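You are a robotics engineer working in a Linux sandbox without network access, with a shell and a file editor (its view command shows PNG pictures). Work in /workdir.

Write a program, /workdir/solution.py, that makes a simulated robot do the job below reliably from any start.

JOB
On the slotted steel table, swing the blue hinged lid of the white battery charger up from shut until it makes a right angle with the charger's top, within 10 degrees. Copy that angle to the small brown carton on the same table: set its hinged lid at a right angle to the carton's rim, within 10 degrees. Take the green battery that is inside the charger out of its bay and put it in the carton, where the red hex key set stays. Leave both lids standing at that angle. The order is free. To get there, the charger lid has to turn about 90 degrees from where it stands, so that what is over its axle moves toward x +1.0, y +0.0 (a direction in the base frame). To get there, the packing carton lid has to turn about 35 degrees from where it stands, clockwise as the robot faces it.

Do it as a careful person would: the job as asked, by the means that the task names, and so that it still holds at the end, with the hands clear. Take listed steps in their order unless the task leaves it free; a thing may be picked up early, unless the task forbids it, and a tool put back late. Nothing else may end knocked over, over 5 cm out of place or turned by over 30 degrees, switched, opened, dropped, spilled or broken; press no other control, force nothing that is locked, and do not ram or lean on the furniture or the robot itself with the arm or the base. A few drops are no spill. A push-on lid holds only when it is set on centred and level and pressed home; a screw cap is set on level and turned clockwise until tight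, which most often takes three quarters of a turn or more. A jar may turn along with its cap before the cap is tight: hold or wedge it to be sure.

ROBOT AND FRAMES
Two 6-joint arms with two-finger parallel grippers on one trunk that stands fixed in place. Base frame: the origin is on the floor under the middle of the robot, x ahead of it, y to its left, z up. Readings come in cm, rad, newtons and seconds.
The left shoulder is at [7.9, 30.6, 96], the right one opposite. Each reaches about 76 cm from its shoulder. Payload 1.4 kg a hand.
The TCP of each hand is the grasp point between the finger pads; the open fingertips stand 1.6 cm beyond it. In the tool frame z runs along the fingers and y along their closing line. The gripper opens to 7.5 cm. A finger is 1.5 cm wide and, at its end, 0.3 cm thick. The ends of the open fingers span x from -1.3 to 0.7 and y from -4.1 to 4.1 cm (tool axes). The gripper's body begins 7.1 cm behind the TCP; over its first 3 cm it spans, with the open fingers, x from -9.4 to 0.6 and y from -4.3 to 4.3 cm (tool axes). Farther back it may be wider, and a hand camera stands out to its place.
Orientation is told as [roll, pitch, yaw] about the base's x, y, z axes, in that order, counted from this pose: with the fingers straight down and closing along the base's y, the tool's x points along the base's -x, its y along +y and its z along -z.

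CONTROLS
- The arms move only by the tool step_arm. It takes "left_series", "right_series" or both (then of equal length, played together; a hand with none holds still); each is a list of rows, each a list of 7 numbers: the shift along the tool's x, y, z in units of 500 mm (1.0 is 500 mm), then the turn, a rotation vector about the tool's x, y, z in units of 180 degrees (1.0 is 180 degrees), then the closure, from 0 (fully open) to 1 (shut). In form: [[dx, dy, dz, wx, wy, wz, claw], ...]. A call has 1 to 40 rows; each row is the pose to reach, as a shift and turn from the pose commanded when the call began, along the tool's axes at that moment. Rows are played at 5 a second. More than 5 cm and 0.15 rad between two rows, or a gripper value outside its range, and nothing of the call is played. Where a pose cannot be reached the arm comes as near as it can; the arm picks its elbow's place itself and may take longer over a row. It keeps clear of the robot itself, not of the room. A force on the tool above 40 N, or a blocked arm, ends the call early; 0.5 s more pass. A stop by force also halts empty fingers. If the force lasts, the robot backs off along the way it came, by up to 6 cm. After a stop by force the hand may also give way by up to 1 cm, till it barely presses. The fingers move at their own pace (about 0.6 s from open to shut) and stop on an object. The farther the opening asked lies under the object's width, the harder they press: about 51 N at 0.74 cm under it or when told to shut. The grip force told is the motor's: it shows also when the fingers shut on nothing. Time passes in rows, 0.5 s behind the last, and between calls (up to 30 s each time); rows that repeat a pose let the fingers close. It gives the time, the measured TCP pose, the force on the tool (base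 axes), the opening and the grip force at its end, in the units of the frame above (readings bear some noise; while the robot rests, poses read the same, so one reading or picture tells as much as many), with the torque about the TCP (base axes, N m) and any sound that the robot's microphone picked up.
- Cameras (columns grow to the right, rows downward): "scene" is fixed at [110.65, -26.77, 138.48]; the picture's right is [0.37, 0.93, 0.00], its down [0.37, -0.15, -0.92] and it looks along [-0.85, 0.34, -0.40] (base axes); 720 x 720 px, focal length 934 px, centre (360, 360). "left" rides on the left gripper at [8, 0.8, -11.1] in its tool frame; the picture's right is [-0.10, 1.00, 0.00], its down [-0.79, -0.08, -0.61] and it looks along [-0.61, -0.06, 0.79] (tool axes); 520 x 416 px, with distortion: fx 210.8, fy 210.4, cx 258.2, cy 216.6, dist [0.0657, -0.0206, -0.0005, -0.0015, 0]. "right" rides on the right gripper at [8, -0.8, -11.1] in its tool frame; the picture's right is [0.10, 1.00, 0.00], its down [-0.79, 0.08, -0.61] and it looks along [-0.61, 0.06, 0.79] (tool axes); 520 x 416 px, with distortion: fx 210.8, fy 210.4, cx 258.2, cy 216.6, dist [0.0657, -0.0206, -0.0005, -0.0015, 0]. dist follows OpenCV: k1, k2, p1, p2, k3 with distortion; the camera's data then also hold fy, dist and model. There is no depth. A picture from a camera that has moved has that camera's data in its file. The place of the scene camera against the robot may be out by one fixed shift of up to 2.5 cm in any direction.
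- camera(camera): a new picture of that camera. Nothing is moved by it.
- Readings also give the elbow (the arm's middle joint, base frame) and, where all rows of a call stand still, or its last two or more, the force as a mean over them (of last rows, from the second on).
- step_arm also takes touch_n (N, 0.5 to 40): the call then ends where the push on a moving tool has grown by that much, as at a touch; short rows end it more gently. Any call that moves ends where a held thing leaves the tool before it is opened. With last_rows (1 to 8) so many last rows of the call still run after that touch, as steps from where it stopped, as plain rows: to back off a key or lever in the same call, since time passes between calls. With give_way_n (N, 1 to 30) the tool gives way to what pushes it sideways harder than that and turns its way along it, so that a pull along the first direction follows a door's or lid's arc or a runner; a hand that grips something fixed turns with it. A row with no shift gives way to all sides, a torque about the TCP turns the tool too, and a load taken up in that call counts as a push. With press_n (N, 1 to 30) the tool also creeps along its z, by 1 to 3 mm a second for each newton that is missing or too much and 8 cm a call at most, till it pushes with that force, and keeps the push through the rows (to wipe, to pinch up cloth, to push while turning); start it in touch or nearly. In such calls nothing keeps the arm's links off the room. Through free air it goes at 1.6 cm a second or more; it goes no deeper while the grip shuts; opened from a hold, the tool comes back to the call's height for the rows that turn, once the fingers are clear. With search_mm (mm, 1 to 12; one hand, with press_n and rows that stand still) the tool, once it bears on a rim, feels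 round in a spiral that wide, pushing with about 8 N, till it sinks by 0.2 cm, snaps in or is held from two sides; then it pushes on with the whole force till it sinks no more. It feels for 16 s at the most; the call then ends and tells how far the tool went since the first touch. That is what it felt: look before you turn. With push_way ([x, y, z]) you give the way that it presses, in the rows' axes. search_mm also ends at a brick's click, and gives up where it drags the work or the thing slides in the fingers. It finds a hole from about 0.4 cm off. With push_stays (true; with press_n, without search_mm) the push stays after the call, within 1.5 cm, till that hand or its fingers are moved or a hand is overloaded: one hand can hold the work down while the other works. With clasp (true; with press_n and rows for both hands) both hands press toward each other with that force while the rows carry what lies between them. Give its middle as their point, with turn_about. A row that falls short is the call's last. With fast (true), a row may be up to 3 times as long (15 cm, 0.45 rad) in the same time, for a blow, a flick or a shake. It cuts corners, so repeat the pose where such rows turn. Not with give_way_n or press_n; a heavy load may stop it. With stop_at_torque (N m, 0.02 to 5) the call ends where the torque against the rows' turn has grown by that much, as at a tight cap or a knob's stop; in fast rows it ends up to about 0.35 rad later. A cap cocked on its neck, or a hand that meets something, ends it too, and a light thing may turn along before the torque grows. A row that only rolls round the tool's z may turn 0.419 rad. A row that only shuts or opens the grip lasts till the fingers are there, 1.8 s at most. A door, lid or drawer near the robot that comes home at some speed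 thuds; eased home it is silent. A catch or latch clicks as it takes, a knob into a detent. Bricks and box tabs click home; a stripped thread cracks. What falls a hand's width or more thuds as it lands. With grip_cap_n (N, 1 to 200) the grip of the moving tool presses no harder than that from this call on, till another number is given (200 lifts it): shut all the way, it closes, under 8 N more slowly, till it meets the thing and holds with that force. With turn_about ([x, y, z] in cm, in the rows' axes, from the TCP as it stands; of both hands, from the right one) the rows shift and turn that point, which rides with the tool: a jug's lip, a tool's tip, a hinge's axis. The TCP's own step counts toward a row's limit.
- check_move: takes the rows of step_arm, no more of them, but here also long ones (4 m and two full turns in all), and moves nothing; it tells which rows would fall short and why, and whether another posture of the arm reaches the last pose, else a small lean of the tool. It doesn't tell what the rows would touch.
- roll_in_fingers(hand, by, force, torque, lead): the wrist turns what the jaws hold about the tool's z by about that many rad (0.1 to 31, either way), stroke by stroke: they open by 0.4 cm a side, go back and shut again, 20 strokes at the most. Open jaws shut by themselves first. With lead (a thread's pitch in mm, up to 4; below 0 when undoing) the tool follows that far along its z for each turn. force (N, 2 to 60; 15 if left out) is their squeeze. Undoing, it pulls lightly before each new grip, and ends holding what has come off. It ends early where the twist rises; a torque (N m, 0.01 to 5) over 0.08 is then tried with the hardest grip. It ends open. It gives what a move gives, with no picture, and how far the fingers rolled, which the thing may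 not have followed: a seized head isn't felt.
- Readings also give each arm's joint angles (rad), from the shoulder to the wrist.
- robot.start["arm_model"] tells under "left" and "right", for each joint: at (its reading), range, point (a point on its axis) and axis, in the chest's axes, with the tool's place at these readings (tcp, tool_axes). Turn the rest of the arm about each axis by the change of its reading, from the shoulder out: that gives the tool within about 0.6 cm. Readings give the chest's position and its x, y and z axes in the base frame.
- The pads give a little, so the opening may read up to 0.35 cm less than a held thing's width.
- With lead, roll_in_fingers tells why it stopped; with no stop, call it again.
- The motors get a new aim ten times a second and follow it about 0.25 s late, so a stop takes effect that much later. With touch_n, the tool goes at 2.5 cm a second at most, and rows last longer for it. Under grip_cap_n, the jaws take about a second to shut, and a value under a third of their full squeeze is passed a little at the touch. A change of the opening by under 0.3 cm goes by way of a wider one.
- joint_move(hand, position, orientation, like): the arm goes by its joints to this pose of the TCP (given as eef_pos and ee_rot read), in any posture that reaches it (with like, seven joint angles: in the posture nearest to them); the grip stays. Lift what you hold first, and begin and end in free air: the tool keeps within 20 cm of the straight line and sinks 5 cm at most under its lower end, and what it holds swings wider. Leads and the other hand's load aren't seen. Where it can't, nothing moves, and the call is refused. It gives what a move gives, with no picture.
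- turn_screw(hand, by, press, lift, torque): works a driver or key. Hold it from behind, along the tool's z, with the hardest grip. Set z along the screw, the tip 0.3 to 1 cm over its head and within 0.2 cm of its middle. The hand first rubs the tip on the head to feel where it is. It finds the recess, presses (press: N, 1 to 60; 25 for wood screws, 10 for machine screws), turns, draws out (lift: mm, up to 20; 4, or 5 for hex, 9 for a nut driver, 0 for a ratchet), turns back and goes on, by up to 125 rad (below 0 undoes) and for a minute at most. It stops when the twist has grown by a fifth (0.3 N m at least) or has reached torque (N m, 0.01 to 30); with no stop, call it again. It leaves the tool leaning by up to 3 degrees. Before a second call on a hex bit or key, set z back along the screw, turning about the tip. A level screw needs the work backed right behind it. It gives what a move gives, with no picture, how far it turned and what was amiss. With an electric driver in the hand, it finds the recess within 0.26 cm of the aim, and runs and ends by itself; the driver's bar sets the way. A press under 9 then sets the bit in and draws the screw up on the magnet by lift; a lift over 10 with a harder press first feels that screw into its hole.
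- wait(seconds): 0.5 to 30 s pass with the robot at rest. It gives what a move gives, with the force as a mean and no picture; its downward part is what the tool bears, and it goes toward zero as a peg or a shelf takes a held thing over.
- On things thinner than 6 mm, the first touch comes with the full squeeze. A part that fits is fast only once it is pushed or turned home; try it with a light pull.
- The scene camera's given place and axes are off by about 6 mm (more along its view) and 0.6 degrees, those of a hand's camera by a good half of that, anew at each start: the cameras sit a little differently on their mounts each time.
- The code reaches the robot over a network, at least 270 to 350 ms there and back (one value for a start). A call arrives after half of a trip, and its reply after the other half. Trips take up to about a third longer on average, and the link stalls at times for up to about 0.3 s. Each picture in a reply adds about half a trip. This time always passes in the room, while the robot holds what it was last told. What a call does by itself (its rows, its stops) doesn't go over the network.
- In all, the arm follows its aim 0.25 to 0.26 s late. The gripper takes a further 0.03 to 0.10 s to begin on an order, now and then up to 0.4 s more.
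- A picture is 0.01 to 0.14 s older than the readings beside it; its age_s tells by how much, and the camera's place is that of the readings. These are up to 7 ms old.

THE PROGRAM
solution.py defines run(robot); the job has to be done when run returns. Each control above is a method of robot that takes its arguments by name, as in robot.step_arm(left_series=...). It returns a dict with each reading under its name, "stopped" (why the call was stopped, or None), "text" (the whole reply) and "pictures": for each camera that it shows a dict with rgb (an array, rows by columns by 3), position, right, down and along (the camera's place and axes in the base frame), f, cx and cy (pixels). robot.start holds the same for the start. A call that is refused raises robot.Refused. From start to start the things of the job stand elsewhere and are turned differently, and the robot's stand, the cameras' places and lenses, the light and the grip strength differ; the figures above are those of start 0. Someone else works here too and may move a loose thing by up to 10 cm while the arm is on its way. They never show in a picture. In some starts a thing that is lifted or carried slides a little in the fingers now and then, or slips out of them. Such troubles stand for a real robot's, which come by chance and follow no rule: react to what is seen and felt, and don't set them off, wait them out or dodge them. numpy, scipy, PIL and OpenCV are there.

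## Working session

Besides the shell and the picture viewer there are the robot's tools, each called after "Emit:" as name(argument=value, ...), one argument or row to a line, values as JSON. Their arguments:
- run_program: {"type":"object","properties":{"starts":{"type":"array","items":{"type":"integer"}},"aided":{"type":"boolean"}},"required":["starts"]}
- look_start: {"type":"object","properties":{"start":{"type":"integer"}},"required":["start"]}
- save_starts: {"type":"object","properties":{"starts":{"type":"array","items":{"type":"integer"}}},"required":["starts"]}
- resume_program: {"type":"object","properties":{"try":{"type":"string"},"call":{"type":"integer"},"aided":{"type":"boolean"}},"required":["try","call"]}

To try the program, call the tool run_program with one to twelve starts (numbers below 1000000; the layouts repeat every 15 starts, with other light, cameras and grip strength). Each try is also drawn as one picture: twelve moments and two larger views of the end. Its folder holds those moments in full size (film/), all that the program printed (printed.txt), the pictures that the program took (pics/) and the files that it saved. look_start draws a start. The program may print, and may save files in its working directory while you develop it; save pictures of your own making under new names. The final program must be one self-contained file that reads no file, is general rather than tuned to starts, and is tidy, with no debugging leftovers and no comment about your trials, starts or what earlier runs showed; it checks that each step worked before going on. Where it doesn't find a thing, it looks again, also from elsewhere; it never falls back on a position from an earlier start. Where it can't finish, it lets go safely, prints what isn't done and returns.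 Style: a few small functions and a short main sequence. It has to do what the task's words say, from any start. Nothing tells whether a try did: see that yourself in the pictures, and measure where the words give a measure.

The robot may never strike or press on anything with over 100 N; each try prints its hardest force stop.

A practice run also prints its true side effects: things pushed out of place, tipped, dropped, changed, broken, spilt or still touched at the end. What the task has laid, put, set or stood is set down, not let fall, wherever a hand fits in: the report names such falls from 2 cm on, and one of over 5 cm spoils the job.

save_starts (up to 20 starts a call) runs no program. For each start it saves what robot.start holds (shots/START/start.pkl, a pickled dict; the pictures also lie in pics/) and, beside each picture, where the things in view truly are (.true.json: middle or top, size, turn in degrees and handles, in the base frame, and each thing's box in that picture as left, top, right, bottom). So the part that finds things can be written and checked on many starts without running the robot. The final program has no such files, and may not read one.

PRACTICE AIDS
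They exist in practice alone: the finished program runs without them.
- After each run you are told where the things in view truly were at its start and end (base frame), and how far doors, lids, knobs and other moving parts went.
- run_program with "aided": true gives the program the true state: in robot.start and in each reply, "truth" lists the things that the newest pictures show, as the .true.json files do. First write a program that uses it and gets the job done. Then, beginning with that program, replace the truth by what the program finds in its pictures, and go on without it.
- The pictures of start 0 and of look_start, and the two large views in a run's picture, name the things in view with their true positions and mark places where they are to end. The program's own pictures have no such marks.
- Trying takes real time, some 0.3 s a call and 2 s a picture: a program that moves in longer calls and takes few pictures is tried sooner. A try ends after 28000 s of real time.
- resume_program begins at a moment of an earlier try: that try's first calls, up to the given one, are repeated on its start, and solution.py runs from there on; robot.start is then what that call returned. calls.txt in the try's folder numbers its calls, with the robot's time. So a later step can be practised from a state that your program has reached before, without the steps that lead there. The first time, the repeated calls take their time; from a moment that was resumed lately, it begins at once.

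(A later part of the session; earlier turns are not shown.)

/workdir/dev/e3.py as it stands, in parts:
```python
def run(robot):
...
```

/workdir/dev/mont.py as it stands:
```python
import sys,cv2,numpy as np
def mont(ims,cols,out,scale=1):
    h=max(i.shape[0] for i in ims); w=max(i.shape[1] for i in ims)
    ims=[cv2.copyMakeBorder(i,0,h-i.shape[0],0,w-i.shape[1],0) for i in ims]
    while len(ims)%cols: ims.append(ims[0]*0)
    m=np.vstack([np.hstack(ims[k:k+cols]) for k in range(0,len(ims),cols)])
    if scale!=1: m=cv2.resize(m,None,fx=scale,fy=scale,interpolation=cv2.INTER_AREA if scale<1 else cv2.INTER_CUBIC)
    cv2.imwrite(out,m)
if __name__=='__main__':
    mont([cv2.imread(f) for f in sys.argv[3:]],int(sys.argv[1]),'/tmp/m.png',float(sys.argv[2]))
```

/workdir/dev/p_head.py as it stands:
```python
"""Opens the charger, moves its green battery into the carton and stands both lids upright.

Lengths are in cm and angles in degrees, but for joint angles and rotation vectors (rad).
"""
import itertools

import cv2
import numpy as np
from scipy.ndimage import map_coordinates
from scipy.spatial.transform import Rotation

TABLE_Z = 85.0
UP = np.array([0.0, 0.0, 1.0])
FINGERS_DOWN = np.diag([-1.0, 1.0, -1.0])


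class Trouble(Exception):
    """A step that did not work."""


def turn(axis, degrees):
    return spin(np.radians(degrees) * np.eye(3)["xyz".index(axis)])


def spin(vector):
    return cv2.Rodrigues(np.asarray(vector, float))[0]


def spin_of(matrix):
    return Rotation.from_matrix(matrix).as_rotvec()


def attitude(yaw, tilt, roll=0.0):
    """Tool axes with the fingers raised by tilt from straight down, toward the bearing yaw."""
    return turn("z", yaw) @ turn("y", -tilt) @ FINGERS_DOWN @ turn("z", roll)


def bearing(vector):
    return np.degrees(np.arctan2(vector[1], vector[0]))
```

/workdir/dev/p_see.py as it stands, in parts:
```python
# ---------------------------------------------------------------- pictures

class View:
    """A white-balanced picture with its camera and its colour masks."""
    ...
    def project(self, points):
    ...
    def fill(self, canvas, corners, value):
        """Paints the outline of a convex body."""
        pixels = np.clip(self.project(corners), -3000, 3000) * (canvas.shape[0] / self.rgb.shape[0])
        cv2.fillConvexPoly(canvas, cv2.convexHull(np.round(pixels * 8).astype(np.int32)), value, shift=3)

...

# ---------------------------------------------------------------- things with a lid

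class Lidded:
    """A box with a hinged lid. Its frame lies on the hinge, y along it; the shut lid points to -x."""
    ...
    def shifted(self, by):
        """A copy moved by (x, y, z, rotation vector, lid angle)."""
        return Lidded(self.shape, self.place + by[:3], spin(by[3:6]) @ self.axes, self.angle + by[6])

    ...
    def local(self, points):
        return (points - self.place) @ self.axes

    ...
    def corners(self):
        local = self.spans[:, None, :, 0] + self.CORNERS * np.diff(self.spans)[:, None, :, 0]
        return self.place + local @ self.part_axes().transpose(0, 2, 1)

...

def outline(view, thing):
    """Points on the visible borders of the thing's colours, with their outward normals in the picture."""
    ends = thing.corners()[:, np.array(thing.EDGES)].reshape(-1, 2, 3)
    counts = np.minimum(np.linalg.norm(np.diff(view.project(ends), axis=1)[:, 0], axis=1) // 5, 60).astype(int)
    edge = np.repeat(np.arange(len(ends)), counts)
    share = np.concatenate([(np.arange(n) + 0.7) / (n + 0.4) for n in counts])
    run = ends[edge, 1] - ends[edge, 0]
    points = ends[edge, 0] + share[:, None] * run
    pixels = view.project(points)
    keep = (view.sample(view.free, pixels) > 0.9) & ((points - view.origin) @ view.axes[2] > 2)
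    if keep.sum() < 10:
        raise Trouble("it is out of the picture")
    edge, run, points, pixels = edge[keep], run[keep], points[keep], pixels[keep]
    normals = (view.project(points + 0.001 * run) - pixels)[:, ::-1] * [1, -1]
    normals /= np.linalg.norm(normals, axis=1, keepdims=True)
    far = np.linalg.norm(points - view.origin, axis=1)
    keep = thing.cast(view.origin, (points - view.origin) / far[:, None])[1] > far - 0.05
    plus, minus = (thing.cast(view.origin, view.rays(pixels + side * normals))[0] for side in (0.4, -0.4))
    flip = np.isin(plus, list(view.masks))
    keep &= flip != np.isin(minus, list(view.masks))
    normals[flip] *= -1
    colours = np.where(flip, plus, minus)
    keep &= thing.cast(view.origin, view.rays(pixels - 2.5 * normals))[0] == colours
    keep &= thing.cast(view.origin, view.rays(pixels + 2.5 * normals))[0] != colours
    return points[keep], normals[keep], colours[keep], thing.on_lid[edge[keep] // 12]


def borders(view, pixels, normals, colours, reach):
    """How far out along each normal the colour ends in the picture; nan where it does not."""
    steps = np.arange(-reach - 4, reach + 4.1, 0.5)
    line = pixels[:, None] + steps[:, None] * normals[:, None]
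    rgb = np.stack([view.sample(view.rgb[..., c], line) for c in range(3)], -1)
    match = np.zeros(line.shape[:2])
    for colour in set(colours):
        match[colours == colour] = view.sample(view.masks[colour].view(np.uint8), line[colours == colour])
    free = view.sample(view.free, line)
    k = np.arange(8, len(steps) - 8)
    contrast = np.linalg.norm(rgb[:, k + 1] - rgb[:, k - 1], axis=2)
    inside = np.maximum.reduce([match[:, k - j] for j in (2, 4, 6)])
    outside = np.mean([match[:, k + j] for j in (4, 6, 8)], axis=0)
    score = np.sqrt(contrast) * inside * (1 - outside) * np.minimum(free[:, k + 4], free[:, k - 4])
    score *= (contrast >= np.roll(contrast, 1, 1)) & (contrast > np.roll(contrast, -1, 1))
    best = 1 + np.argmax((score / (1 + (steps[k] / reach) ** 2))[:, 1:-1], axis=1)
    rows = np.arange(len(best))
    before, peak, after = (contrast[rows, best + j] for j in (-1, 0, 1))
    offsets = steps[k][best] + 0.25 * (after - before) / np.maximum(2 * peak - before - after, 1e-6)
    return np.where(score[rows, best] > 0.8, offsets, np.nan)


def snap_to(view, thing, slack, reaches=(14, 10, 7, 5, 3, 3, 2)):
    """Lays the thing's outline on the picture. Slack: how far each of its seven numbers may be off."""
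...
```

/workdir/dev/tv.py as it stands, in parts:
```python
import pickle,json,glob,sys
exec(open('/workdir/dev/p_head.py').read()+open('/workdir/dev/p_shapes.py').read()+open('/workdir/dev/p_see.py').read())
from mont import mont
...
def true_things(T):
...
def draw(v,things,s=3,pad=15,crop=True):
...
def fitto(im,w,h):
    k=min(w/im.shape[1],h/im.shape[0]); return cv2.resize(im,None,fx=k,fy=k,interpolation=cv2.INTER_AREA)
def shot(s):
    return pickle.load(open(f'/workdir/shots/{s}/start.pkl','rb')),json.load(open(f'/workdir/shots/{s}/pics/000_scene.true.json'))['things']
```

View /tmp/m.png

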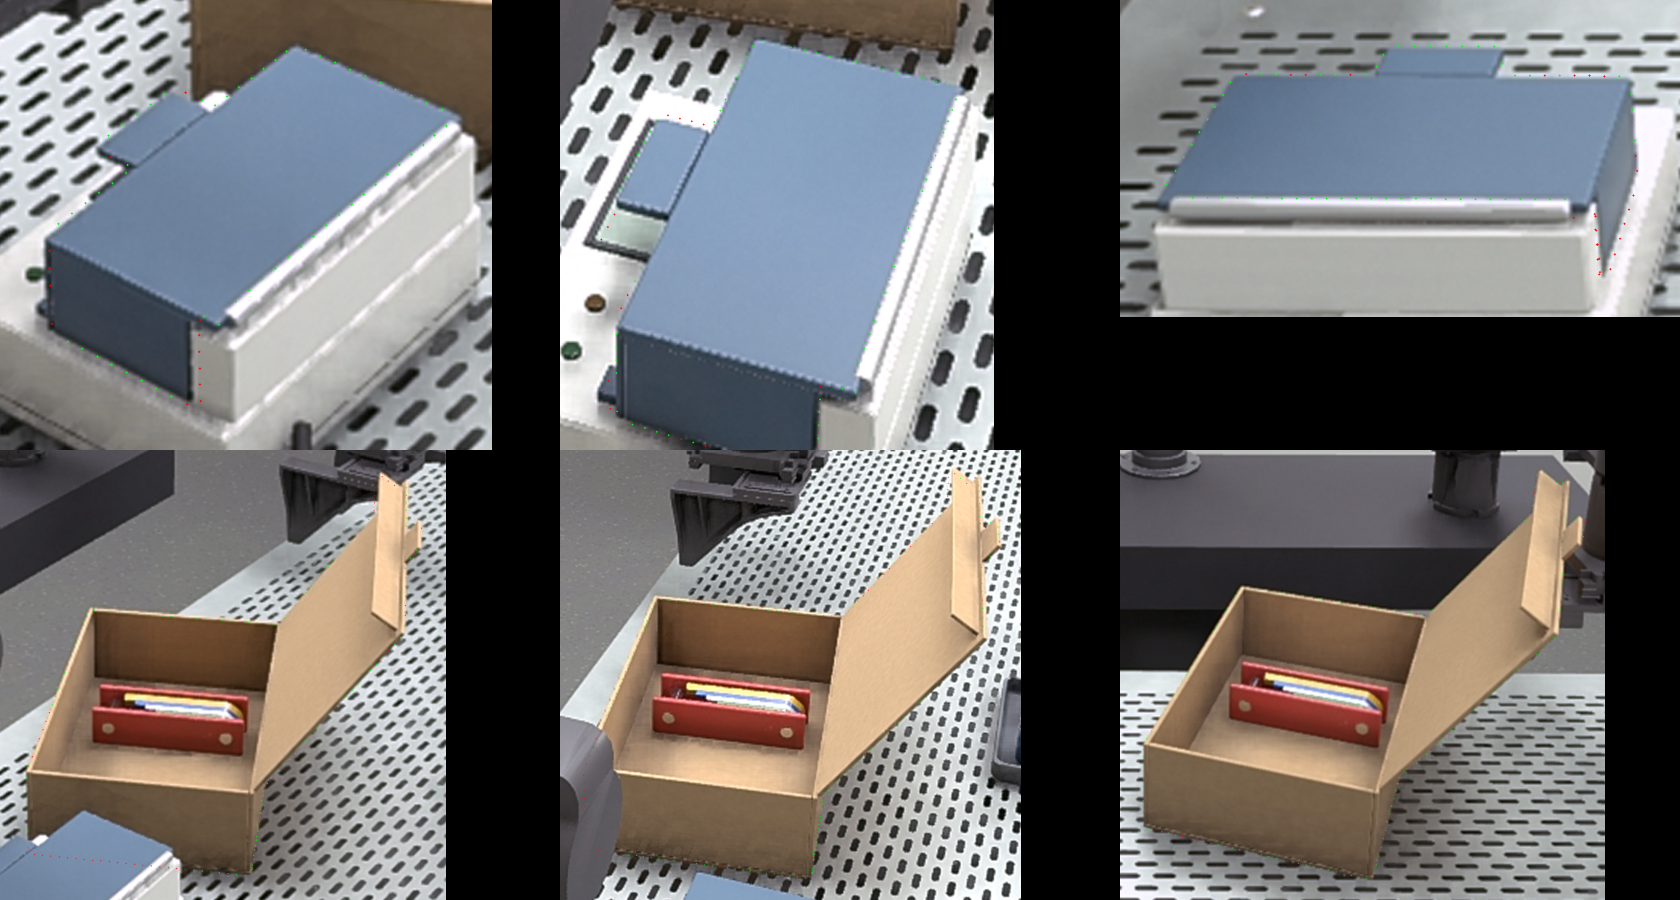

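```bash
cd /workdir/dev; cat > p_hand.py <<'E'
def hand_parts(opening):
    """Corners of the convex parts of a hand in its tool frame; the first three show in its own camera."""
    def block(xs, ys, zs):
        return np.array(list(itertools.product(xs, ys, zs)), float)

    def finger(side):
        tip, root = block((0.8, -1.3), (0, 0.3), (1.6,)), block((0.9, -6.2), (0, 2.3), (-5.3, -7.0))
        return (np.vstack([tip, root]) + [0, opening / 2, 0]) * [1, side, 1]

    body = block((0.9, -9.4), (-5.0, 5.0), (-6.5, -10.1))
    wide = opening / 2 + 2.3
    return [finger(1), finger(-1), body, block((-5.0, -9.4), (-wide, wide), (-4.6, -7.0)),
            block((-1.3, -7.4), (-3, 3), (-10, -21)), block((7.5, 11), (-2, 2), (-10.3, -13.8)),
            block((-1.3, 8), (-1, 1), (-11.4, -12.6))]


E
cat >> tv.py <<'E'
exec(open('/workdir/dev/p_hand.py').read())
def hview(pic,side,opening):
    y=-.8 if side=='right' else .8; sg=1 if side=='right' else -1
    A=np.array([[.1*sg,1,0],[-.79,.08*sg,-.61],[-.61,.06*sg,.79]])
    B=np.array([pic['right'],pic['down'],pic['along']]); U,_,V=np.linalg.svd(B.T@A); R=U@V
    p=np.array(pic['position'])-R@[8,y,-11.1]
    v=View(pic,[p+k@R.T for k in hand_parts(opening)[:3]]); v.tcp,v.R=p,R
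    return v
def coarse(v,th):
    h,w=v.free.shape; c=np.zeros((h,w),np.uint8)
    for k,col in zip(th.corners(),th.colours):
        if col==th.shape['colour']: v.fill(c,k,1)
    m=(v.masks[th.shape['colour']]-.3).astype(np.float32)*v.free
    r=cv2.matchTemplate(cv2.copyMakeBorder(m,50,50,50,50,0),c.astype(np.float32),cv2.TM_CCORR); d=np.array(np.unravel_index(r.argmax(),r.shape))[::-1]-50
    far=(th.place-v.origin)@v.axes[2]
    return th.shifted(np.r_[(d[0]*v.axes[0]+d[1]*v.axes[1])*far/v.lens[0,0],0,0,0,0])
E
cat > calib.py <<'E'
from tv import *
from scipy.optimize import least_squares
from scipy.sparse import lil_matrix
src=open('p_see.py').read(); i=src.index('def outline'); j=src.index('def borders')
exec(src[i:j].replace('def outline','def outline2').replace('edge, run, points, pixels = edge[keep]','share=share[keep]; edge, run, points, pixels = edge[keep]').replace('thing.on_lid[edge[keep] // 12]','edge[keep],share[keep]'))
D=dict(w=5.9,front=-6.6,top=.25,low=-3.45,sk=-1.1,tab=-8.2,tw=1.8,tl=-.05,tt=.25,ft=-7.2,f0=4.7,f1=5.6,fz=-3.2,d0=-9.4,d1=-7.3,dy0=-.3,dy1=4.9,back=.1,hr=.25,ht=.35,hw=5.6,dz=-3.45,wx=-1.0)
def shape(d):
    g=type('g',(),d)
    return {"name": "charger", "colour": "blue", "hinge": 6.7,
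    "body": [("white", (-10.05, 0.45), (-6.5, 6.5), (-6.7, g.dz-.05)),("white", (g.wx, 0.4), (-g.w, g.w), (-3.5, -0.3)),("white", (-g.hr, .25), (-g.hw, g.hw), (-0.25, g.ht)),
             ("dark", (g.d0,g.d1), (g.dy0,g.dy1), (g.dz-.1, g.dz))],
    "lid": [("blue", (g.front, g.back), (-g.w, g.w), (0.0, g.top)),("blue", (g.front, g.front+.2), (-g.w, g.w), (g.low, 0.0)),
            ("blue", (g.front+.2, g.sk), (-g.w, .2-g.w), (g.low, 0.0)),("blue", (g.front+.2, g.sk), (g.w-.2, g.w), (g.low, 0.0)),
            ("blue", (g.tab, g.front), (-g.tw, g.tw), (g.tl, g.tt)),
            ("blue", (g.ft, g.front), (-g.f1, -g.f0), (g.low, g.fz)),("blue", (g.ft, g.front), (g.f0, g.f1), (g.low, g.fz))]}
items=[]
for run,ops in(('002_start0',[7.5,7.5,7.5,0,7.5]),('003_start5',[7.5,0,0,0,0,0,0,0,0,7.5,7.5]),('004_start14',[7.5]*20)):
    L=[x for x in pickle.load(open(f'../runs/{run}/log.pkl','rb')) if x[1]=='right']
    for k,((tag,cam,r),op) in enumerate(zip(L,ops)):
        if run[2]=='4' and k%5>1: continue
        v=hview(r['pictures'][cam],cam,op); th=true_things(r['truth'])[0]; items.append([v,coarse(v,th),th,[3,3,3,.06,.06,.06,.1]])
for s in (0,5,6,7,11,13,14,20,21,26,30):
    st,T=shot(s); v=View(st['pictures']['scene']); th=true_things(T)[0]; items.append([v,coarse(v,th),th,[3,3,3,.01,.01,.01,.1]])
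keys=list(D); x0=np.array([D[k] for k in keys]); x=x0.copy()
for it in range(4):
    sh=shape(dict(zip(keys,x))); obs=[]
    for I in items:
        I[1]=snap_to(I[0],Lidded(sh,I[1].place,I[1].axes,I[2].angle),I[3],(14,10,7,5,3,3) if it==0 else (4,3))
        v,th=I[:2]; pts,n,c,e,s=outline2(v,th); px=v.project(pts); o=borders(v,px,n,c,5 if it<2 else 3); ok=np.isfinite(o)
        obs.append((e[ok],s[ok],n[ok],(px+o[:,None]*n)[ok]))
    def res(z,sel=None):
        sh=shape(dict(zip(keys,z[:len(x)]))); out=[]
        for k,(I,(e,s,n,t)) in enumerate(zip(items,obs)):
            d=z[len(x)+6*k:][:6]
            th=Lidded(sh,I[1].place,I[1].axes,I[1].angle).shifted(np.r_[d[:3],d[3:]/20,0]); en=th.corners()[:,np.array(th.EDGES)].reshape(-1,2,3)[e]
            out.append(((I[0].project(en[:,0]+s[:,None]*(en[:,1]-en[:,0]))-t)*n).sum(1))
        out.append((z[:len(x)]-x0)*np.array([300 if k=='w' else 3 for k in keys]))
        return np.concatenate(out)
    z=np.r_[x,np.zeros(6*len(items))]; S=lil_matrix((len(res(z)),len(z))); S[:,:len(x)]=1; a=0
    for k,ob in enumerate(obs): S[a:a+len(ob[0]),len(x)+6*k:len(x)+6*k+6]=1; a+=len(ob[0])
    r=least_squares(res,z,jac_sparsity=S,loss='soft_l1',f_scale=.5,max_nfev=15); x=r.x[:len(x)]
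    print(np.median(abs(r.fun)),{k:round(float(v),2) for k,v in zip(keys,x)})
for v,f,th,_ in items:
    if hasattr(v,'tcp'):
        print(v.tcp,'tcp err',f.local(v.tcp)-th.local(v.tcp),'rot',np.degrees(spin_of(f.axes.T@th.axes)),round(f.support,2),f.seen,th.angle)
mont([fitto(draw(items[k][0],[items[k][1]],4),450,400) for k in(1,4,7,10,11,13,14,16)],4,'/tmp/m.png')
E
time python3 calib.py
```

```text
Traceback (most recent call last):
  File "/workdir/dev/calib.py", line 28, in <module>
    I[1]=snap_to(I[0],Lidded(sh,I[1].place,I[1].axes,I[2].angle),I[3],(14,10,7,5,3,3) if it==0 else (4,3))
         ~~~~~~~^^^^^^^^^^^^^^^^^^^^^^^^^^^^^^^^^^^^^^^^^^^^^^^^^^^^^^^^^^^^^^^^^^^^^^^^^^^^^^^^^^^^^^^^^^
  File "<string>", line 240, in snap_to
tv.Trouble: its outline is not there

real	0m4.399s
user	0m3.022s
sys	0m0.928s
```

View /tmp/m.png

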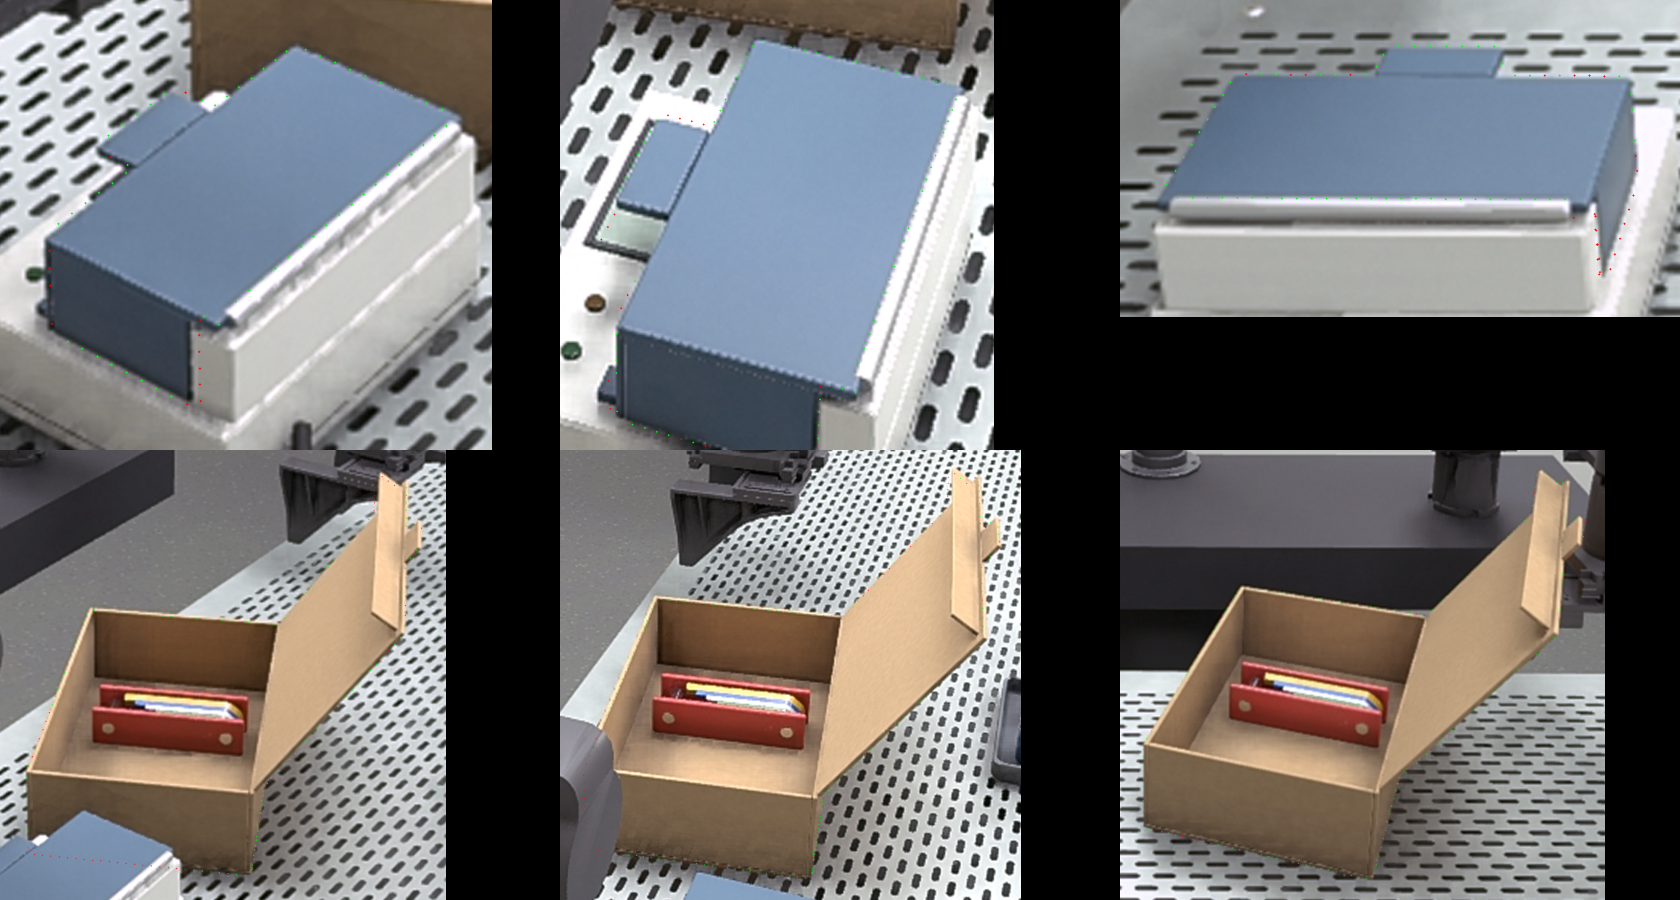

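```bash
cd /workdir/dev; sed -i "s/if run\[2\]=='4' and k%5>1: continue/if run[2]=='4' and k%5>1 or run[2]=='2' and k==0: continue/; s/for k in(1,4,7,10,11,13,14,16)/for k in(0,3,6,9,10,12,13,15)/" calib.py; time python3 calib.py
```

```text
0.2300848625359181 {'w': 5.9, 'front': -6.48, 'top': 0.22, 'low': -3.16, 'sk': -1.07, 'tab': -8.11, 'tw': 1.75, 'tl': -0.07, 'tt': 0.2, 'ft': -7.07, 'f0': 4.78, 'f1': 5.54, 'fz': -2.53, 'd0': -9.54, 'd1': -7.21, 'dy0': -0.44, 'dy1': 5.01, 'back': 0.05, 'hr': 0.24, 'ht': 0.22, 'hw': 5.41, 'dz': -3.11, 'wx': -1.06}
0.26735633387323926 {'w': 5.91, 'front': -6.48, 'top': 0.31, 'low': -3.0, 'sk': -1.11, 'tab': -8.08, 'tw': 1.74, 'tl': -0.03, 'tt': 0.29, 'ft': -7.1, 'f0': 4.81, 'f1': 5.63, 'fz': -2.35, 'd0': -9.6, 'd1': -7.28, 'dy0': -0.47, 'dy1': 5.02, 'back': -0.16, 'hr': 0.32, 'ht': 0.31, 'hw': 5.48, 'dz': -2.86, 'wx': -1.1}
0.22874012474522998 {'w': 5.9, 'front': -6.51, 'top': 0.32, 'low': -2.98, 'sk': -1.14, 'tab': -8.09, 'tw': 1.74, 'tl': -0.06, 'tt': 0.3, 'ft': -7.12, 'f0': 4.82, 'f1': 5.67, 'fz': -2.41, 'd0': -9.58, 'd1': -7.24, 'dy0': -0.5, 'dy1': 5.0, 'back': -0.25, 'hr': 0.38, 'ht': 0.34, 'hw': 5.45, 'dz': -2.88, 'wx': -1.14}
0.21357459381033944 {'w': 5.9, 'front': -6.52, 'top': 0.3, 'low': -2.98, 'sk': -1.17, 'tab': -8.09, 'tw': 1.74, 'tl': -0.08, 'tt': 0.28, 'ft': -7.15, 'f0': 4.74, 'f1': 5.59, 'fz': -2.49, 'd0': -9.56, 'd1': -7.24, 'dy0': -0.53, 'dy1': 5.0, 'back': -0.28, 'hr': 0.41, 'ht': 0.34, 'hw': 5.46, 'dz': -2.88, 'wx': -1.17}
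[ 48.9  -16.7   97.35] tcp err [ 0.11 -0.01 -0.53] rot [-0.83  1.46 -1.4 ] 0.98 50 0.1
[ 46.28 -16.94  93.58] tcp err [-1.2  -1.02 -1.19] rot [-0.03 -1.54  0.53] 0.89 26 0.1
[ 46.04 -16.97  94.16] tcp err [ 0.35 -0.03 -0.99] rot [-0.01  0.25 -1.71] 0.86 27 0.1
[ 52.91 -24.85  97.  ] tcp err [-0.48  0.5  -0.49] rot [-1.47  0.91 -1.53] 0.94 45 0.1
[ 44.03 -29.81  98.64] tcp err [-0.31  0.21  0.01] rot [ 0.06 -1.86 -3.31] 0.93 57 0.1
[ 46.63 -27.13  93.29] tcp err [-0.65 -0.52  0.68] rot [2.05 0.09 1.3 ] 0.96 52 0.1
[ 48.25 -26.89  90.27] tcp err [-1.22 -0.04 -0.11] rot [ 1.5  -2.89  0.58] 0.87 75 0.1
[ 51.39 -26.97  91.06] tcp err [-1.9   0.26  0.57] rot [1.06 0.03 1.11] 0.86 49 0.2
[ 51.14 -26.96  92.49] tcp err [-0.22 -0.29  0.34] rot [2.24 0.15 1.65] 0.84 81 7.7
[ 53.42 -26.85  97.63] tcp err [-0.54 -0.31  0.41] rot [ 1.65 -1.71 -0.54] 0.82 82 48.3
[ 55.88 -26.86 100.49] tcp err [-0.26 -0.18  0.46] rot [ 0.45 -0.12 -1.71] 0.87 173 54.9
[ 57.99 -26.86  99.96] tcp err [-0.19 -0.08  0.45] rot [ 0.19  0.01 -1.81] 0.86 128 54.9
[ 48.99 -26.97 102.43] tcp err [-0.53 -0.33  0.5 ] rot [ 1.22 -1.33  0.21] 0.86 87 54.9
[ 50.66 -26.91  97.59] tcp err [-0.53 -0.18  0.36] rot [ 0.18 -1.91 -1.36] 0.83 41 54.9
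[ 51.98 -26.8   93.77] tcp err [ 2.17 -0.06 -0.02] rot [ 0.01  2.04 -1.53] 0.4 33 41.0
[ 52.14 -27.4   98.18] tcp err [-0.94 -0.35 -0.83] rot [-2.46  5.54  0.93] 0.96 44 0.1
[ 52.03 -27.22  98.06] tcp err [-0.84 -0.36 -1.08] rot [-2.42  4.74  1.4 ] 0.98 43 0.1
[ 53.13 -26.88  94.23] tcp err [-3.51 -1.37 -2.92] rot [-2.06 -2.41  1.24] 0.76 32 0.1
[ 53.08 -26.9   94.21] tcp err [-2.11 -0.53 -2.81] rot [ 0.02 -0.1   0.71] 0.53 25 0.1
[ 51.23 -27.08  95.5 ] tcp err [-0.39  1.02 -2.13] rot [-1.69  8.04  1.7 ] 0.86 55 0.1
[ 51.14 -27.09  95.3 ] tcp err [-0.33  1.02 -2.18] rot [-1.65  7.86  1.6 ] 0.8 56 0.1
[ 52.98 -30.04 101.91] tcp err [-0.69 -0.34 -0.57] rot [-2.8   7.56 -0.96] 0.93 55 0.1
[ 52.96 -30.1  101.91] tcp err [-0.68 -0.34 -0.51] rot [-2.98  7.83 -1.09] 0.93 54 0.1
real	0m58.569s
user	0m55.834s
sys	0m0.731s
```

View /tmp/m.png

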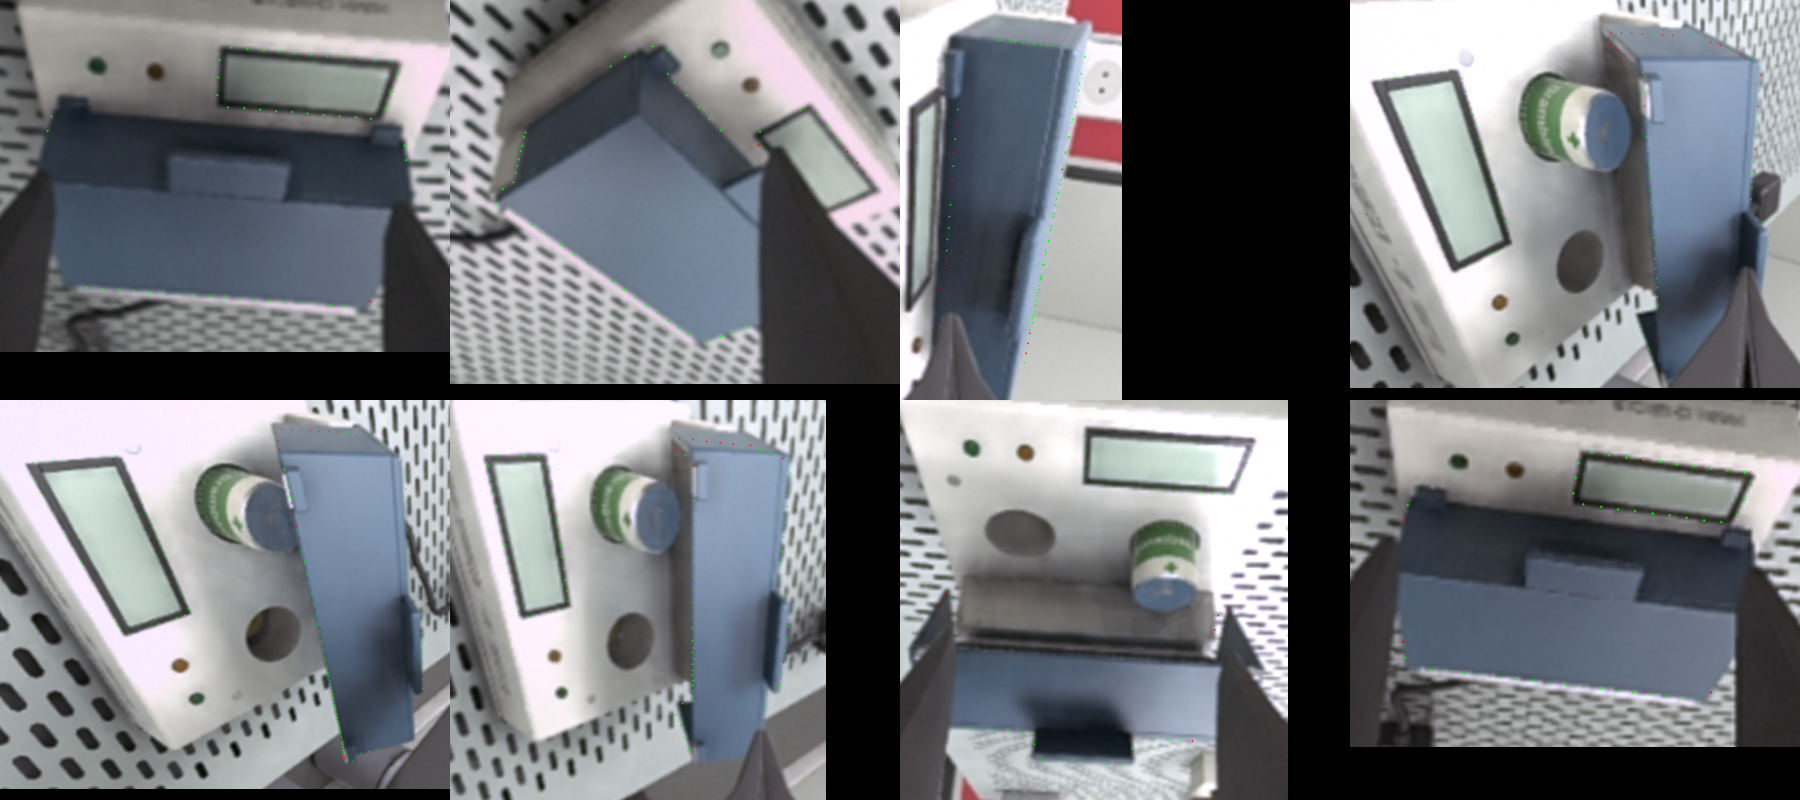

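```bash
cd /workdir/dev; python3 - <<'E'
from tv import *
ims=[]
def rect(v,x0,x1,y0,y1,z,s=16):
    X,Y=np.meshgrid(np.arange(x1,x0,-1/s),np.arange(y1,y0,-1/s),indexing='ij')
    px=v.project(np.stack([X,Y,X*0+z],-1)).astype(np.float32)
    return cv2.remap(np.clip(v.rgb,0,255).astype(np.uint8)[:,:,::-1],px[...,0],px[...,1],cv2.INTER_CUBIC)
L=pickle.load(open('../runs/002_start0/log.pkl','rb'))
v=hview(L[1][2]['pictures']['right'],'right',7.5); a=rect(v,36,66,-36,0,85.5); ims.append(a)
st,T=shot(9); v=View(st['pictures']['scene']); b=rect(v,50,80,-5,31,87); ims.append(b)
mont(ims,2,'/tmp/m.png')
for im in (a[250:440,30:450],b[60:400,20:250]):
    g=im[...,1].astype(float); g-=cv2.blur(g,(31,31)); F=abs(np.fft.fft2(g*np.outer(np.hanning(g.shape[0]),np.hanning(g.shape[1])),(2048,2048)))
    for k in range(6):
        i,j=np.unravel_index(F.argmax(),F.shape); f=(np.array([i,j])+1024)%2048-1024; print(f/2048*16, 2048/16/(f+1e-9))
        for sg in(1,-1): F[np.ix_((sg*i+np.arange(-25,26))%2048,(sg*j+np.arange(-25,26))%2048)]=0
E
```

```text
[0.96 0.02] [ 1.04 64.  ]
[ 0.5  -0.47] [ 2.   -2.13]
[0.47 0.48] [2.13 2.06]
[1.43 0.5 ] [0.7 2. ]
[-1.46  0.45] [-0.68  2.25]
[1.92 0.03] [ 0.52 32.  ]
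[0.98 0.  ] [1.02e+00 1.28e+11]
[ 0.48 -0.48] [ 2.06 -2.1 ]
[0.49 0.48] [2.03 2.1 ]
[1.95 0.  ] [5.12e-01 1.28e+11]
[-1.46  0.48] [-0.68  2.1 ]
[1.47 0.48] [0.68 2.06]
```

View /tmp/m.png

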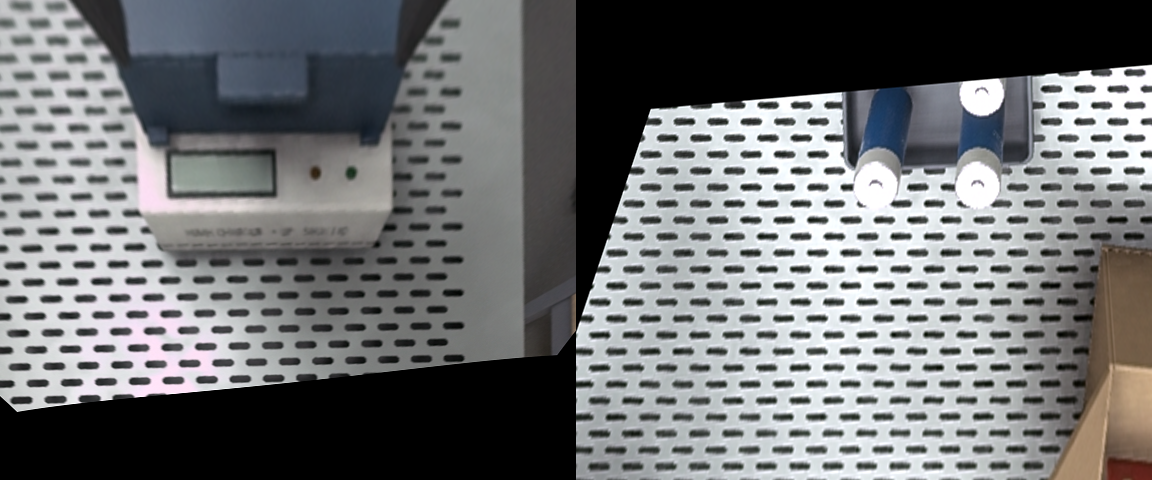

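```bash
cd /workdir/dev; python3 - <<'E'
s=open('p_head.py').read()
s=s.replace("from scipy.spatial.transform","from scipy.optimize import least_squares\nfrom scipy.spatial import cKDTree\nfrom scipy.spatial.transform")
s=s.replace("TABLE_Z = 85.0\n","TABLE_Z = 85.0\nSLOT_PITCH = np.array([1.03, 1.045])\n")
open('p_head.py','w').write(s)
s=open('p_see.py').read()
s=s.replace('''

# ---------------------------------------------------------------- things with a lid''','''

def slot_rays(view):
    """Rays to the middles of the table's slots."""
    grey = cv2.GaussianBlur(view.rgb[..., 1], (0, 0), 0.6)
    steel = cv2.morphologyEx(grey, cv2.MORPH_CLOSE, np.ones((19, 19), np.uint8))
    _, labels, stats, middles = cv2.connectedComponentsWithStats(((grey < 0.62 * steel) & (steel > 80)).view(np.uint8))
    inner = cv2.erode(view.free, np.ones((3, 3), np.uint8), borderValue=0)
    whole = np.bincount(labels[inner == 0], minlength=len(stats)) == 0
    rays = view.rays(middles)
    steep = np.maximum(-rays[:, 2], 0.01)
    height = view.origin[2] - TABLE_Z
    area = stats[:, cv2.CC_STAT_AREA] * (height / view.lens[0, 0]) ** 2 * (rays @ view.axes[2] / steep) ** 3
    return rays[whole & (steep > 0.33) & (stats[:, cv2.CC_STAT_AREA] >= 8) & (area > 0.15) & (area < 1.6)]


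def level(view, table_yaw):
    """The turn and the rise of the camera that make the table's slots a level, even grid; None if unclear."""
    rays = slot_rays(view)
    if len(rays) < 25:
        return None
    rays = rays[np.argsort(rays[:, 2])[:350]]
    to_grid = turn("z", table_yaw)[:2, :2] / SLOT_PITCH @ [[0.5, 0.5], [0.5, -0.5]]

    def grid(fix):
        turned = rays @ spin(fix[:3]).T
        return turned[:, :2] * ((view.origin[2] + fix[3] - TABLE_Z) / np.maximum(-turned[:, 2:], 0.05)) @ to_grid

    def pairs_of(fix, count):
        spots = grid(fix)
        return cKDTree(spots).query(spots, count + 1)[1][:, 1:]

    def misfit(fix, pairs):
        spots = grid(fix)
        steps = spots[pairs] - spots[:, None]
        return (steps - np.round(steps)).ravel()

    leans, pairs = np.radians([-10, -5, 0, 5, 10]), pairs_of(np.zeros(4), 4)
    tries = [np.array([a, b, 0, z]) for a in leans for b in leans for z in (-3, -1.5, 0, 1.5, 3)]
    fix = min(tries, key=lambda fix: -np.cos(2 * np.pi * misfit(fix, pairs)).sum())
    for count, scale in ((4, 0.1), (8, 0.05), (20, 0.04)):
        pairs = pairs_of(fix, count)
        fix = least_squares(misfit, fix, args=(pairs,), loss="cauchy", f_scale=scale, x_scale=[1, 1, 1, 20]).x
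    sure = np.mean(np.abs(misfit(fix, pairs)) < 0.1) > 0.65 and np.linalg.norm(fix[:3]) < 0.28 and abs(fix[3]) < 5
    view.q=(len(rays),np.mean(np.abs(misfit(fix, pairs)) < 0.1)); view.misfit=misfit(fix,pairs); view.steps=(grid(fix)[pairs]-grid(fix)[:,None]).reshape(-1,2)
    return (spin(fix[:3]), fix[3]) if sure else None


# ---------------------------------------------------------------- things with a lid''')
open('p_see.py','w').write(s)
E
python3 - <<'E'
from tv import *
import time
np.set_printoptions(precision=3)
def aspect(v):
    s=v.steps; r=np.round(s); ok=abs(s-r).max(1)<.15; M=np.array([[1,1],[1,-1]]); a,b=s[ok]@M,r[ok]@M
    return (a*b).sum(0)/(b*b).sum(0)
for s in range(0,35,2):
    st,T=shot(s); v=View(st['pictures']['scene']); t0=time.time(); r=level(v,0); t0=time.time()-t0
    th=true_things(T)[1]; f=snap_to(v,coarse(v,th),[5,5,5,.015,.015,.3,10])
    if r is None: print(s,None,getattr(v,'q',0)); continue
    z=(r[0]@(f.place-v.origin))[2]+v.origin[2]+r[1]
    print(s,np.degrees(spin_of(r[0])),round(r[1],2),np.round(v.q,2),aspect(v),'hinge z',round(z,2),'height',round(v.origin[2]-85,1),np.degrees(spin_of(r[0]@f.axes@th.axes.T)),round(t0,2))
for run,ops in(('002_start0',[7.5,7.5,7.5,7.5,0,7.5]),('003_start5',[7.5,0,0,0,0,0,0,0,0,7.5,7.5]),('004_start14',[7.5]*40)):
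    L=[x for x in pickle.load(open(f'../runs/{run}/log.pkl','rb')) if x[1]!='scene']
    for k,((tag,cam,r),op) in enumerate(zip(L,ops)):
        v=hview(r['pictures'][cam],cam,op); r=level(v,0)
        if r is None: print(run,k,None,getattr(v,'q',0)); continue
        print(run,k,cam,np.round(np.degrees(spin_of(r[0])),1),'tcp dz',round(r[1]+((r[0]-np.eye(3))@(v.tcp-v.origin))[2],2),np.round(v.q,2),aspect(v))
E
```

```text
0 [ 0.018 -0.319  0.262] -1.8 [350.     0.87] [0.999 0.998] hinge z 91.25 height 53.5 [-0.391 -0.243  0.049] 0.12
2 [-0.282 -0.621  0.136] -1.47 [350.     0.91] [1.    0.999] hinge z 91.28 height 45.7 [ 0.084 -0.041  0.417] 0.07
4 [-0.371  0.398 -0.353] -0.69 [318.     0.85] [0.997 0.997] hinge z 91.48 height 53.4 [-0.019 -0.216  0.427] 0.19
6 [-0.145  0.069  0.177] -1.82 [350.     0.88] [0.999 0.997] hinge z 91.18 height 39.9 [-0.28  -0.201  0.174] 0.15
8 [ 0.249 -0.16   0.306] -1.61 [350.     0.91] [1.    0.998] hinge z 91.23 height 52.7 [ 0.23   0.225 -0.055] 0.13
10 [ 0.925 -0.273 -0.578] -1.22 [350.     0.92] [1.    0.998] hinge z 91.29 height 49.2 [ 0.484 -0.539  0.451] 0.11
12 [ 0.564 -0.664 -0.038] -1.57 [350.     0.92] [1.    0.999] hinge z 91.31 height 40.5 [ 0.385 -0.063 -0.094] 0.12
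14 [-0.176  0.01   0.341] -1.52 [350.     0.95] [1.    0.999] hinge z 91.3 height 40.0 [ 0.317 -0.018  0.232] 0.11
16 [0.426 0.18  0.749] -0.95 [350.     0.88] [1.    0.998] hinge z 91.33 height 42.2 [ 0.278 -0.042 -0.354] 0.13
18 [ 0.099 -0.232 -0.375] -1.78 [335.     0.88] [1.    0.999] hinge z 91.25 height 36.2 [ 0.205  0.106 -0.497] 0.1
20 [-0.294 -0.059 -0.071] -1.01 [350.    0.9] [0.999 1.   ] hinge z 91.12 height 55.7 [-0.468 -0.242 -0.039] 0.11
22 [-0.16   0.596  0.167] -1.54 [350.     0.89] [1.    0.999] hinge z 91.25 height 52.9 [-0.125 -0.229  0.134] 0.11
24 [ 0.267 -0.073 -0.341] -1.55 [339.     0.89] [1.    0.998] hinge z 91.28 height 47.2 [ 0.113  0.077 -0.221] 0.21
26 [-0.136  0.694 -0.018] -1.46 [350.     0.91] [1.    0.999] hinge z 90.74 height 48.2 [-0.264 -0.15  -0.091] 0.12
28 [0.512 0.185 0.239] -1.44 [350.     0.92] [1.    0.999] hinge z 91.3 height 37.5 [0.391 0.074 0.334] 0.09
30 [-0.037  0.598  0.043] -1.37 [350.    0.9] [1.001 0.999] hinge z 91.21 height 35.7 [ 0.081  0.273 -0.168] 0.11
32 [-0.438 -0.255 -0.143] -1.47 [350.     0.88] [1.    0.999] hinge z 91.02 height 47.5 [-0.26  -0.021  0.661] 0.11
34 [-0.311 -0.907  0.386] -1.36 [350.     0.85] [1.    0.998] hinge z 91.34 height 39.2 [ 0.199 -0.058  0.32 ] 0.09
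002_start0 0 right [-1.2  1.4 -1.3] tcp dz -0.24 [189.     0.96] [1. 1.]
002_start0 1 right [-1.1  1.4 -1.5] tcp dz -0.52 [242.     0.93] [1.    0.997]
002_start0 2 right [-0.6  1.4 -1.5] tcp dz -0.77 [166.     0.99] [1.    0.997]
002_start0 3 right [-0.6  1.4 -1.5] tcp dz -0.77 [170.     0.98] [0.999 0.999]
002_start0 4 right [-1.   1.4 -1.2] tcp dz -0.46 [213.     0.97] [0.999 1.   ]
002_start0 5 right [-1.   1.4 -1.2] tcp dz -0.48 [196.     0.97] [0.999 1.   ]
003_start5 0 right [ 0.4 -1.  -1.6] tcp dz 0.29 [91.    0.87] [1.001 1.002]
003_start5 1 right [ 1.2 -0.6 -1.5] tcp dz 0.43 [86.    0.91] [1.001 0.994]
003_start5 2 right [ 1.1 -0.6 -1.7] tcp dz 0.35 [67.    0.89] [1.001 0.99 ]
003_start5 3 right [ 1.2 -0.6 -1.5] tcp dz 0.38 [56.    0.88] [1.    0.996]
003_start5 4 right [ 0.9 -0.4 -1.8] tcp dz 0.31 [78.    0.86] [0.999 0.996]
003_start5 5 right [ 0.7 -0.5 -1.9] tcp dz 0.34 [88.    0.87] [1.    0.999]
003_start5 6 right [ 0.4 -0.5 -2.1] tcp dz 0.44 [98.    0.78] [1.001 0.994]
003_start5 7 right [ 0.3 -0.5 -2.1] tcp dz 0.37 [135.     0.87] [1. 1.]
003_start5 8 right [ 0.2 -0.6 -1.9] tcp dz 0.41 [149.     0.91] [1.    0.997]
003_start5 9 right [-0.1 -1.1 -1.9] tcp dz 0.28 [94.    0.86] [1.    0.997]
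003_start5 10 right [ 0.  -1.  -1.8] tcp dz 0.26 [94.    0.84] [0.999 0.997]
004_start14 0 right [-2.3  5.9  1.3] tcp dz -0.69 [265.     0.95] [0.999 1.001]
004_start14 1 right [-2.4  5.9  1.3] tcp dz -0.68 [264.     0.95] [0.999 1.001]
004_start14 2 right [-2.6  6.   1.6] tcp dz -0.68 [257.     0.95] [0.998 1.001]
004_start14 3 right [-2.5  5.9  1.5] tcp dz -0.65 [261.     0.95] [0.999 1.   ]
004_start14 4 right [-2.4  5.9  1.3] tcp dz -0.65 [265.     0.95] [1. 1.]
004_start14 5 right [-2.9  5.9  0.7] tcp dz -2.06 [105.     0.98] [0.999 1.   ]
004_start14 6 right [-2.9  5.8  0.7] tcp dz -2.04 [106.     0.98] [0.999 1.   ]
004_start14 7 right [-2.8  5.7  0.7] tcp dz -2.0 [113.     0.96] [1. 1.]
004_start14 8 right [-2.9  5.8  0.3] tcp dz -1.98 [110.     0.97] [0.999 1.001]
004_start14 9 right [-2.9  5.8  0.7] tcp dz -2.03 [107.     0.97] [0.999 1.001]
004_start14 10 right [-2.1  6.1  0.2] tcp dz -2.83 [71.    0.89] [0.999 1.001]
004_start14 11 right [-2.1  6.1  0.1] tcp dz -2.82 [66.    0.91] [1. 1.]
004_start14 12 right [-2.1  6.   0.2] tcp dz -2.8 [64.    0.89] [0.999 1.001]
004_start14 13 right [-2.1  6.   0.3] tcp dz -2.74 [72.    0.89] [0.999 1.001]
004_start14 14 right [-2.   6.   0.2] tcp dz -2.77 [74.    0.84] [1.    1.001]
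004_start14 15 right [-1.8  5.3  0.8] tcp dz -1.31 [227.     0.97] [1.    0.999]
004_start14 16 right [-1.8  5.3  0.8] tcp dz -1.31 [228.     0.97] [0.999 1.   ]
004_start14 17 right [-1.8  5.3  1. ] tcp dz -1.31 [227.     0.97] [0.999 1.   ]
004_start14 18 right [-1.9  5.4  1.1] tcp dz -1.36 [226.     0.98] [0.999 1.   ]
004_start14 19 right [-1.9  5.4  1. ] tcp dz -1.34 [224.     0.97] [0.998 1.001]
004_start14 20 left [1.5 3.2 1.4] tcp dz -0.95 [83.    0.96] [1.001 0.998]
004_start14 21 left [1.9 3.3 1.4] tcp dz -0.86 [119.     0.97] [0.999 0.997]
004_start14 22 left [2.5 3.  1.5] tcp dz -0.82 [88.    0.95] [1.001 0.997]
004_start14 23 left [2.1 3.  1.3] tcp dz -0.86 [107.     0.96] [1.002 0.996]
004_start14 24 left [2.7 2.8 1.5] tcp dz -0.88 [77.    0.96] [1.001 0.999]
004_start14 25 left [2.3 3.  1.4] tcp dz -0.84 [93.    0.95] [1.002 0.996]
004_start14 26 left [1.8 3.6 0.8] tcp dz -0.14 [69.    0.93] [0.999 0.999]
004_start14 27 left [2.5 2.8 1.4] tcp dz -0.86 [85.    0.94] [1.001 0.998]
004_start14 28 left [3.1 2.5 1.6] tcp dz -0.84 [63.    0.94] [1.002 1.   ]
004_start14 29 left [2.7 2.8 1.4] tcp dz -0.8 [81.    0.98] [1.001 0.999]
```

```bash
cd /workdir/dev; python3 - <<'E'
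from tv import *
ims=[]
for s in range(0,16,2):
  for side in ('right',):
    st,T=shot(s); v=hview(st['pictures'][side],side,7.5)
    im=(255*np.clip(v.rgb/255,0,1)**.6).astype(np.uint8)[:,:,::-1]; im=cv2.resize(im,None,fx=3,fy=3,interpolation=cv2.INTER_CUBIC)
    for sg in(1,-1):
        for p in([.75,3.9,1.6],[-1.3,3.76,1.6],[.86,5.97,-5.55],[.6,6.1,-6.6]):
            q=v.project(v.tcp+v.R@(np.array(p)*[1,sg,1])); cv2.circle(im,tuple(np.round(q*3+1).astype(int)),3,(0,0,255),-1)
    ims.append(cv2.resize(im[170*3:330*3,40*3:450*3],None,fx=.6,fy=.6,interpolation=cv2.INTER_AREA))
mont(ims,2,'/tmp/m.png')
E
```

```text
(no output)
```

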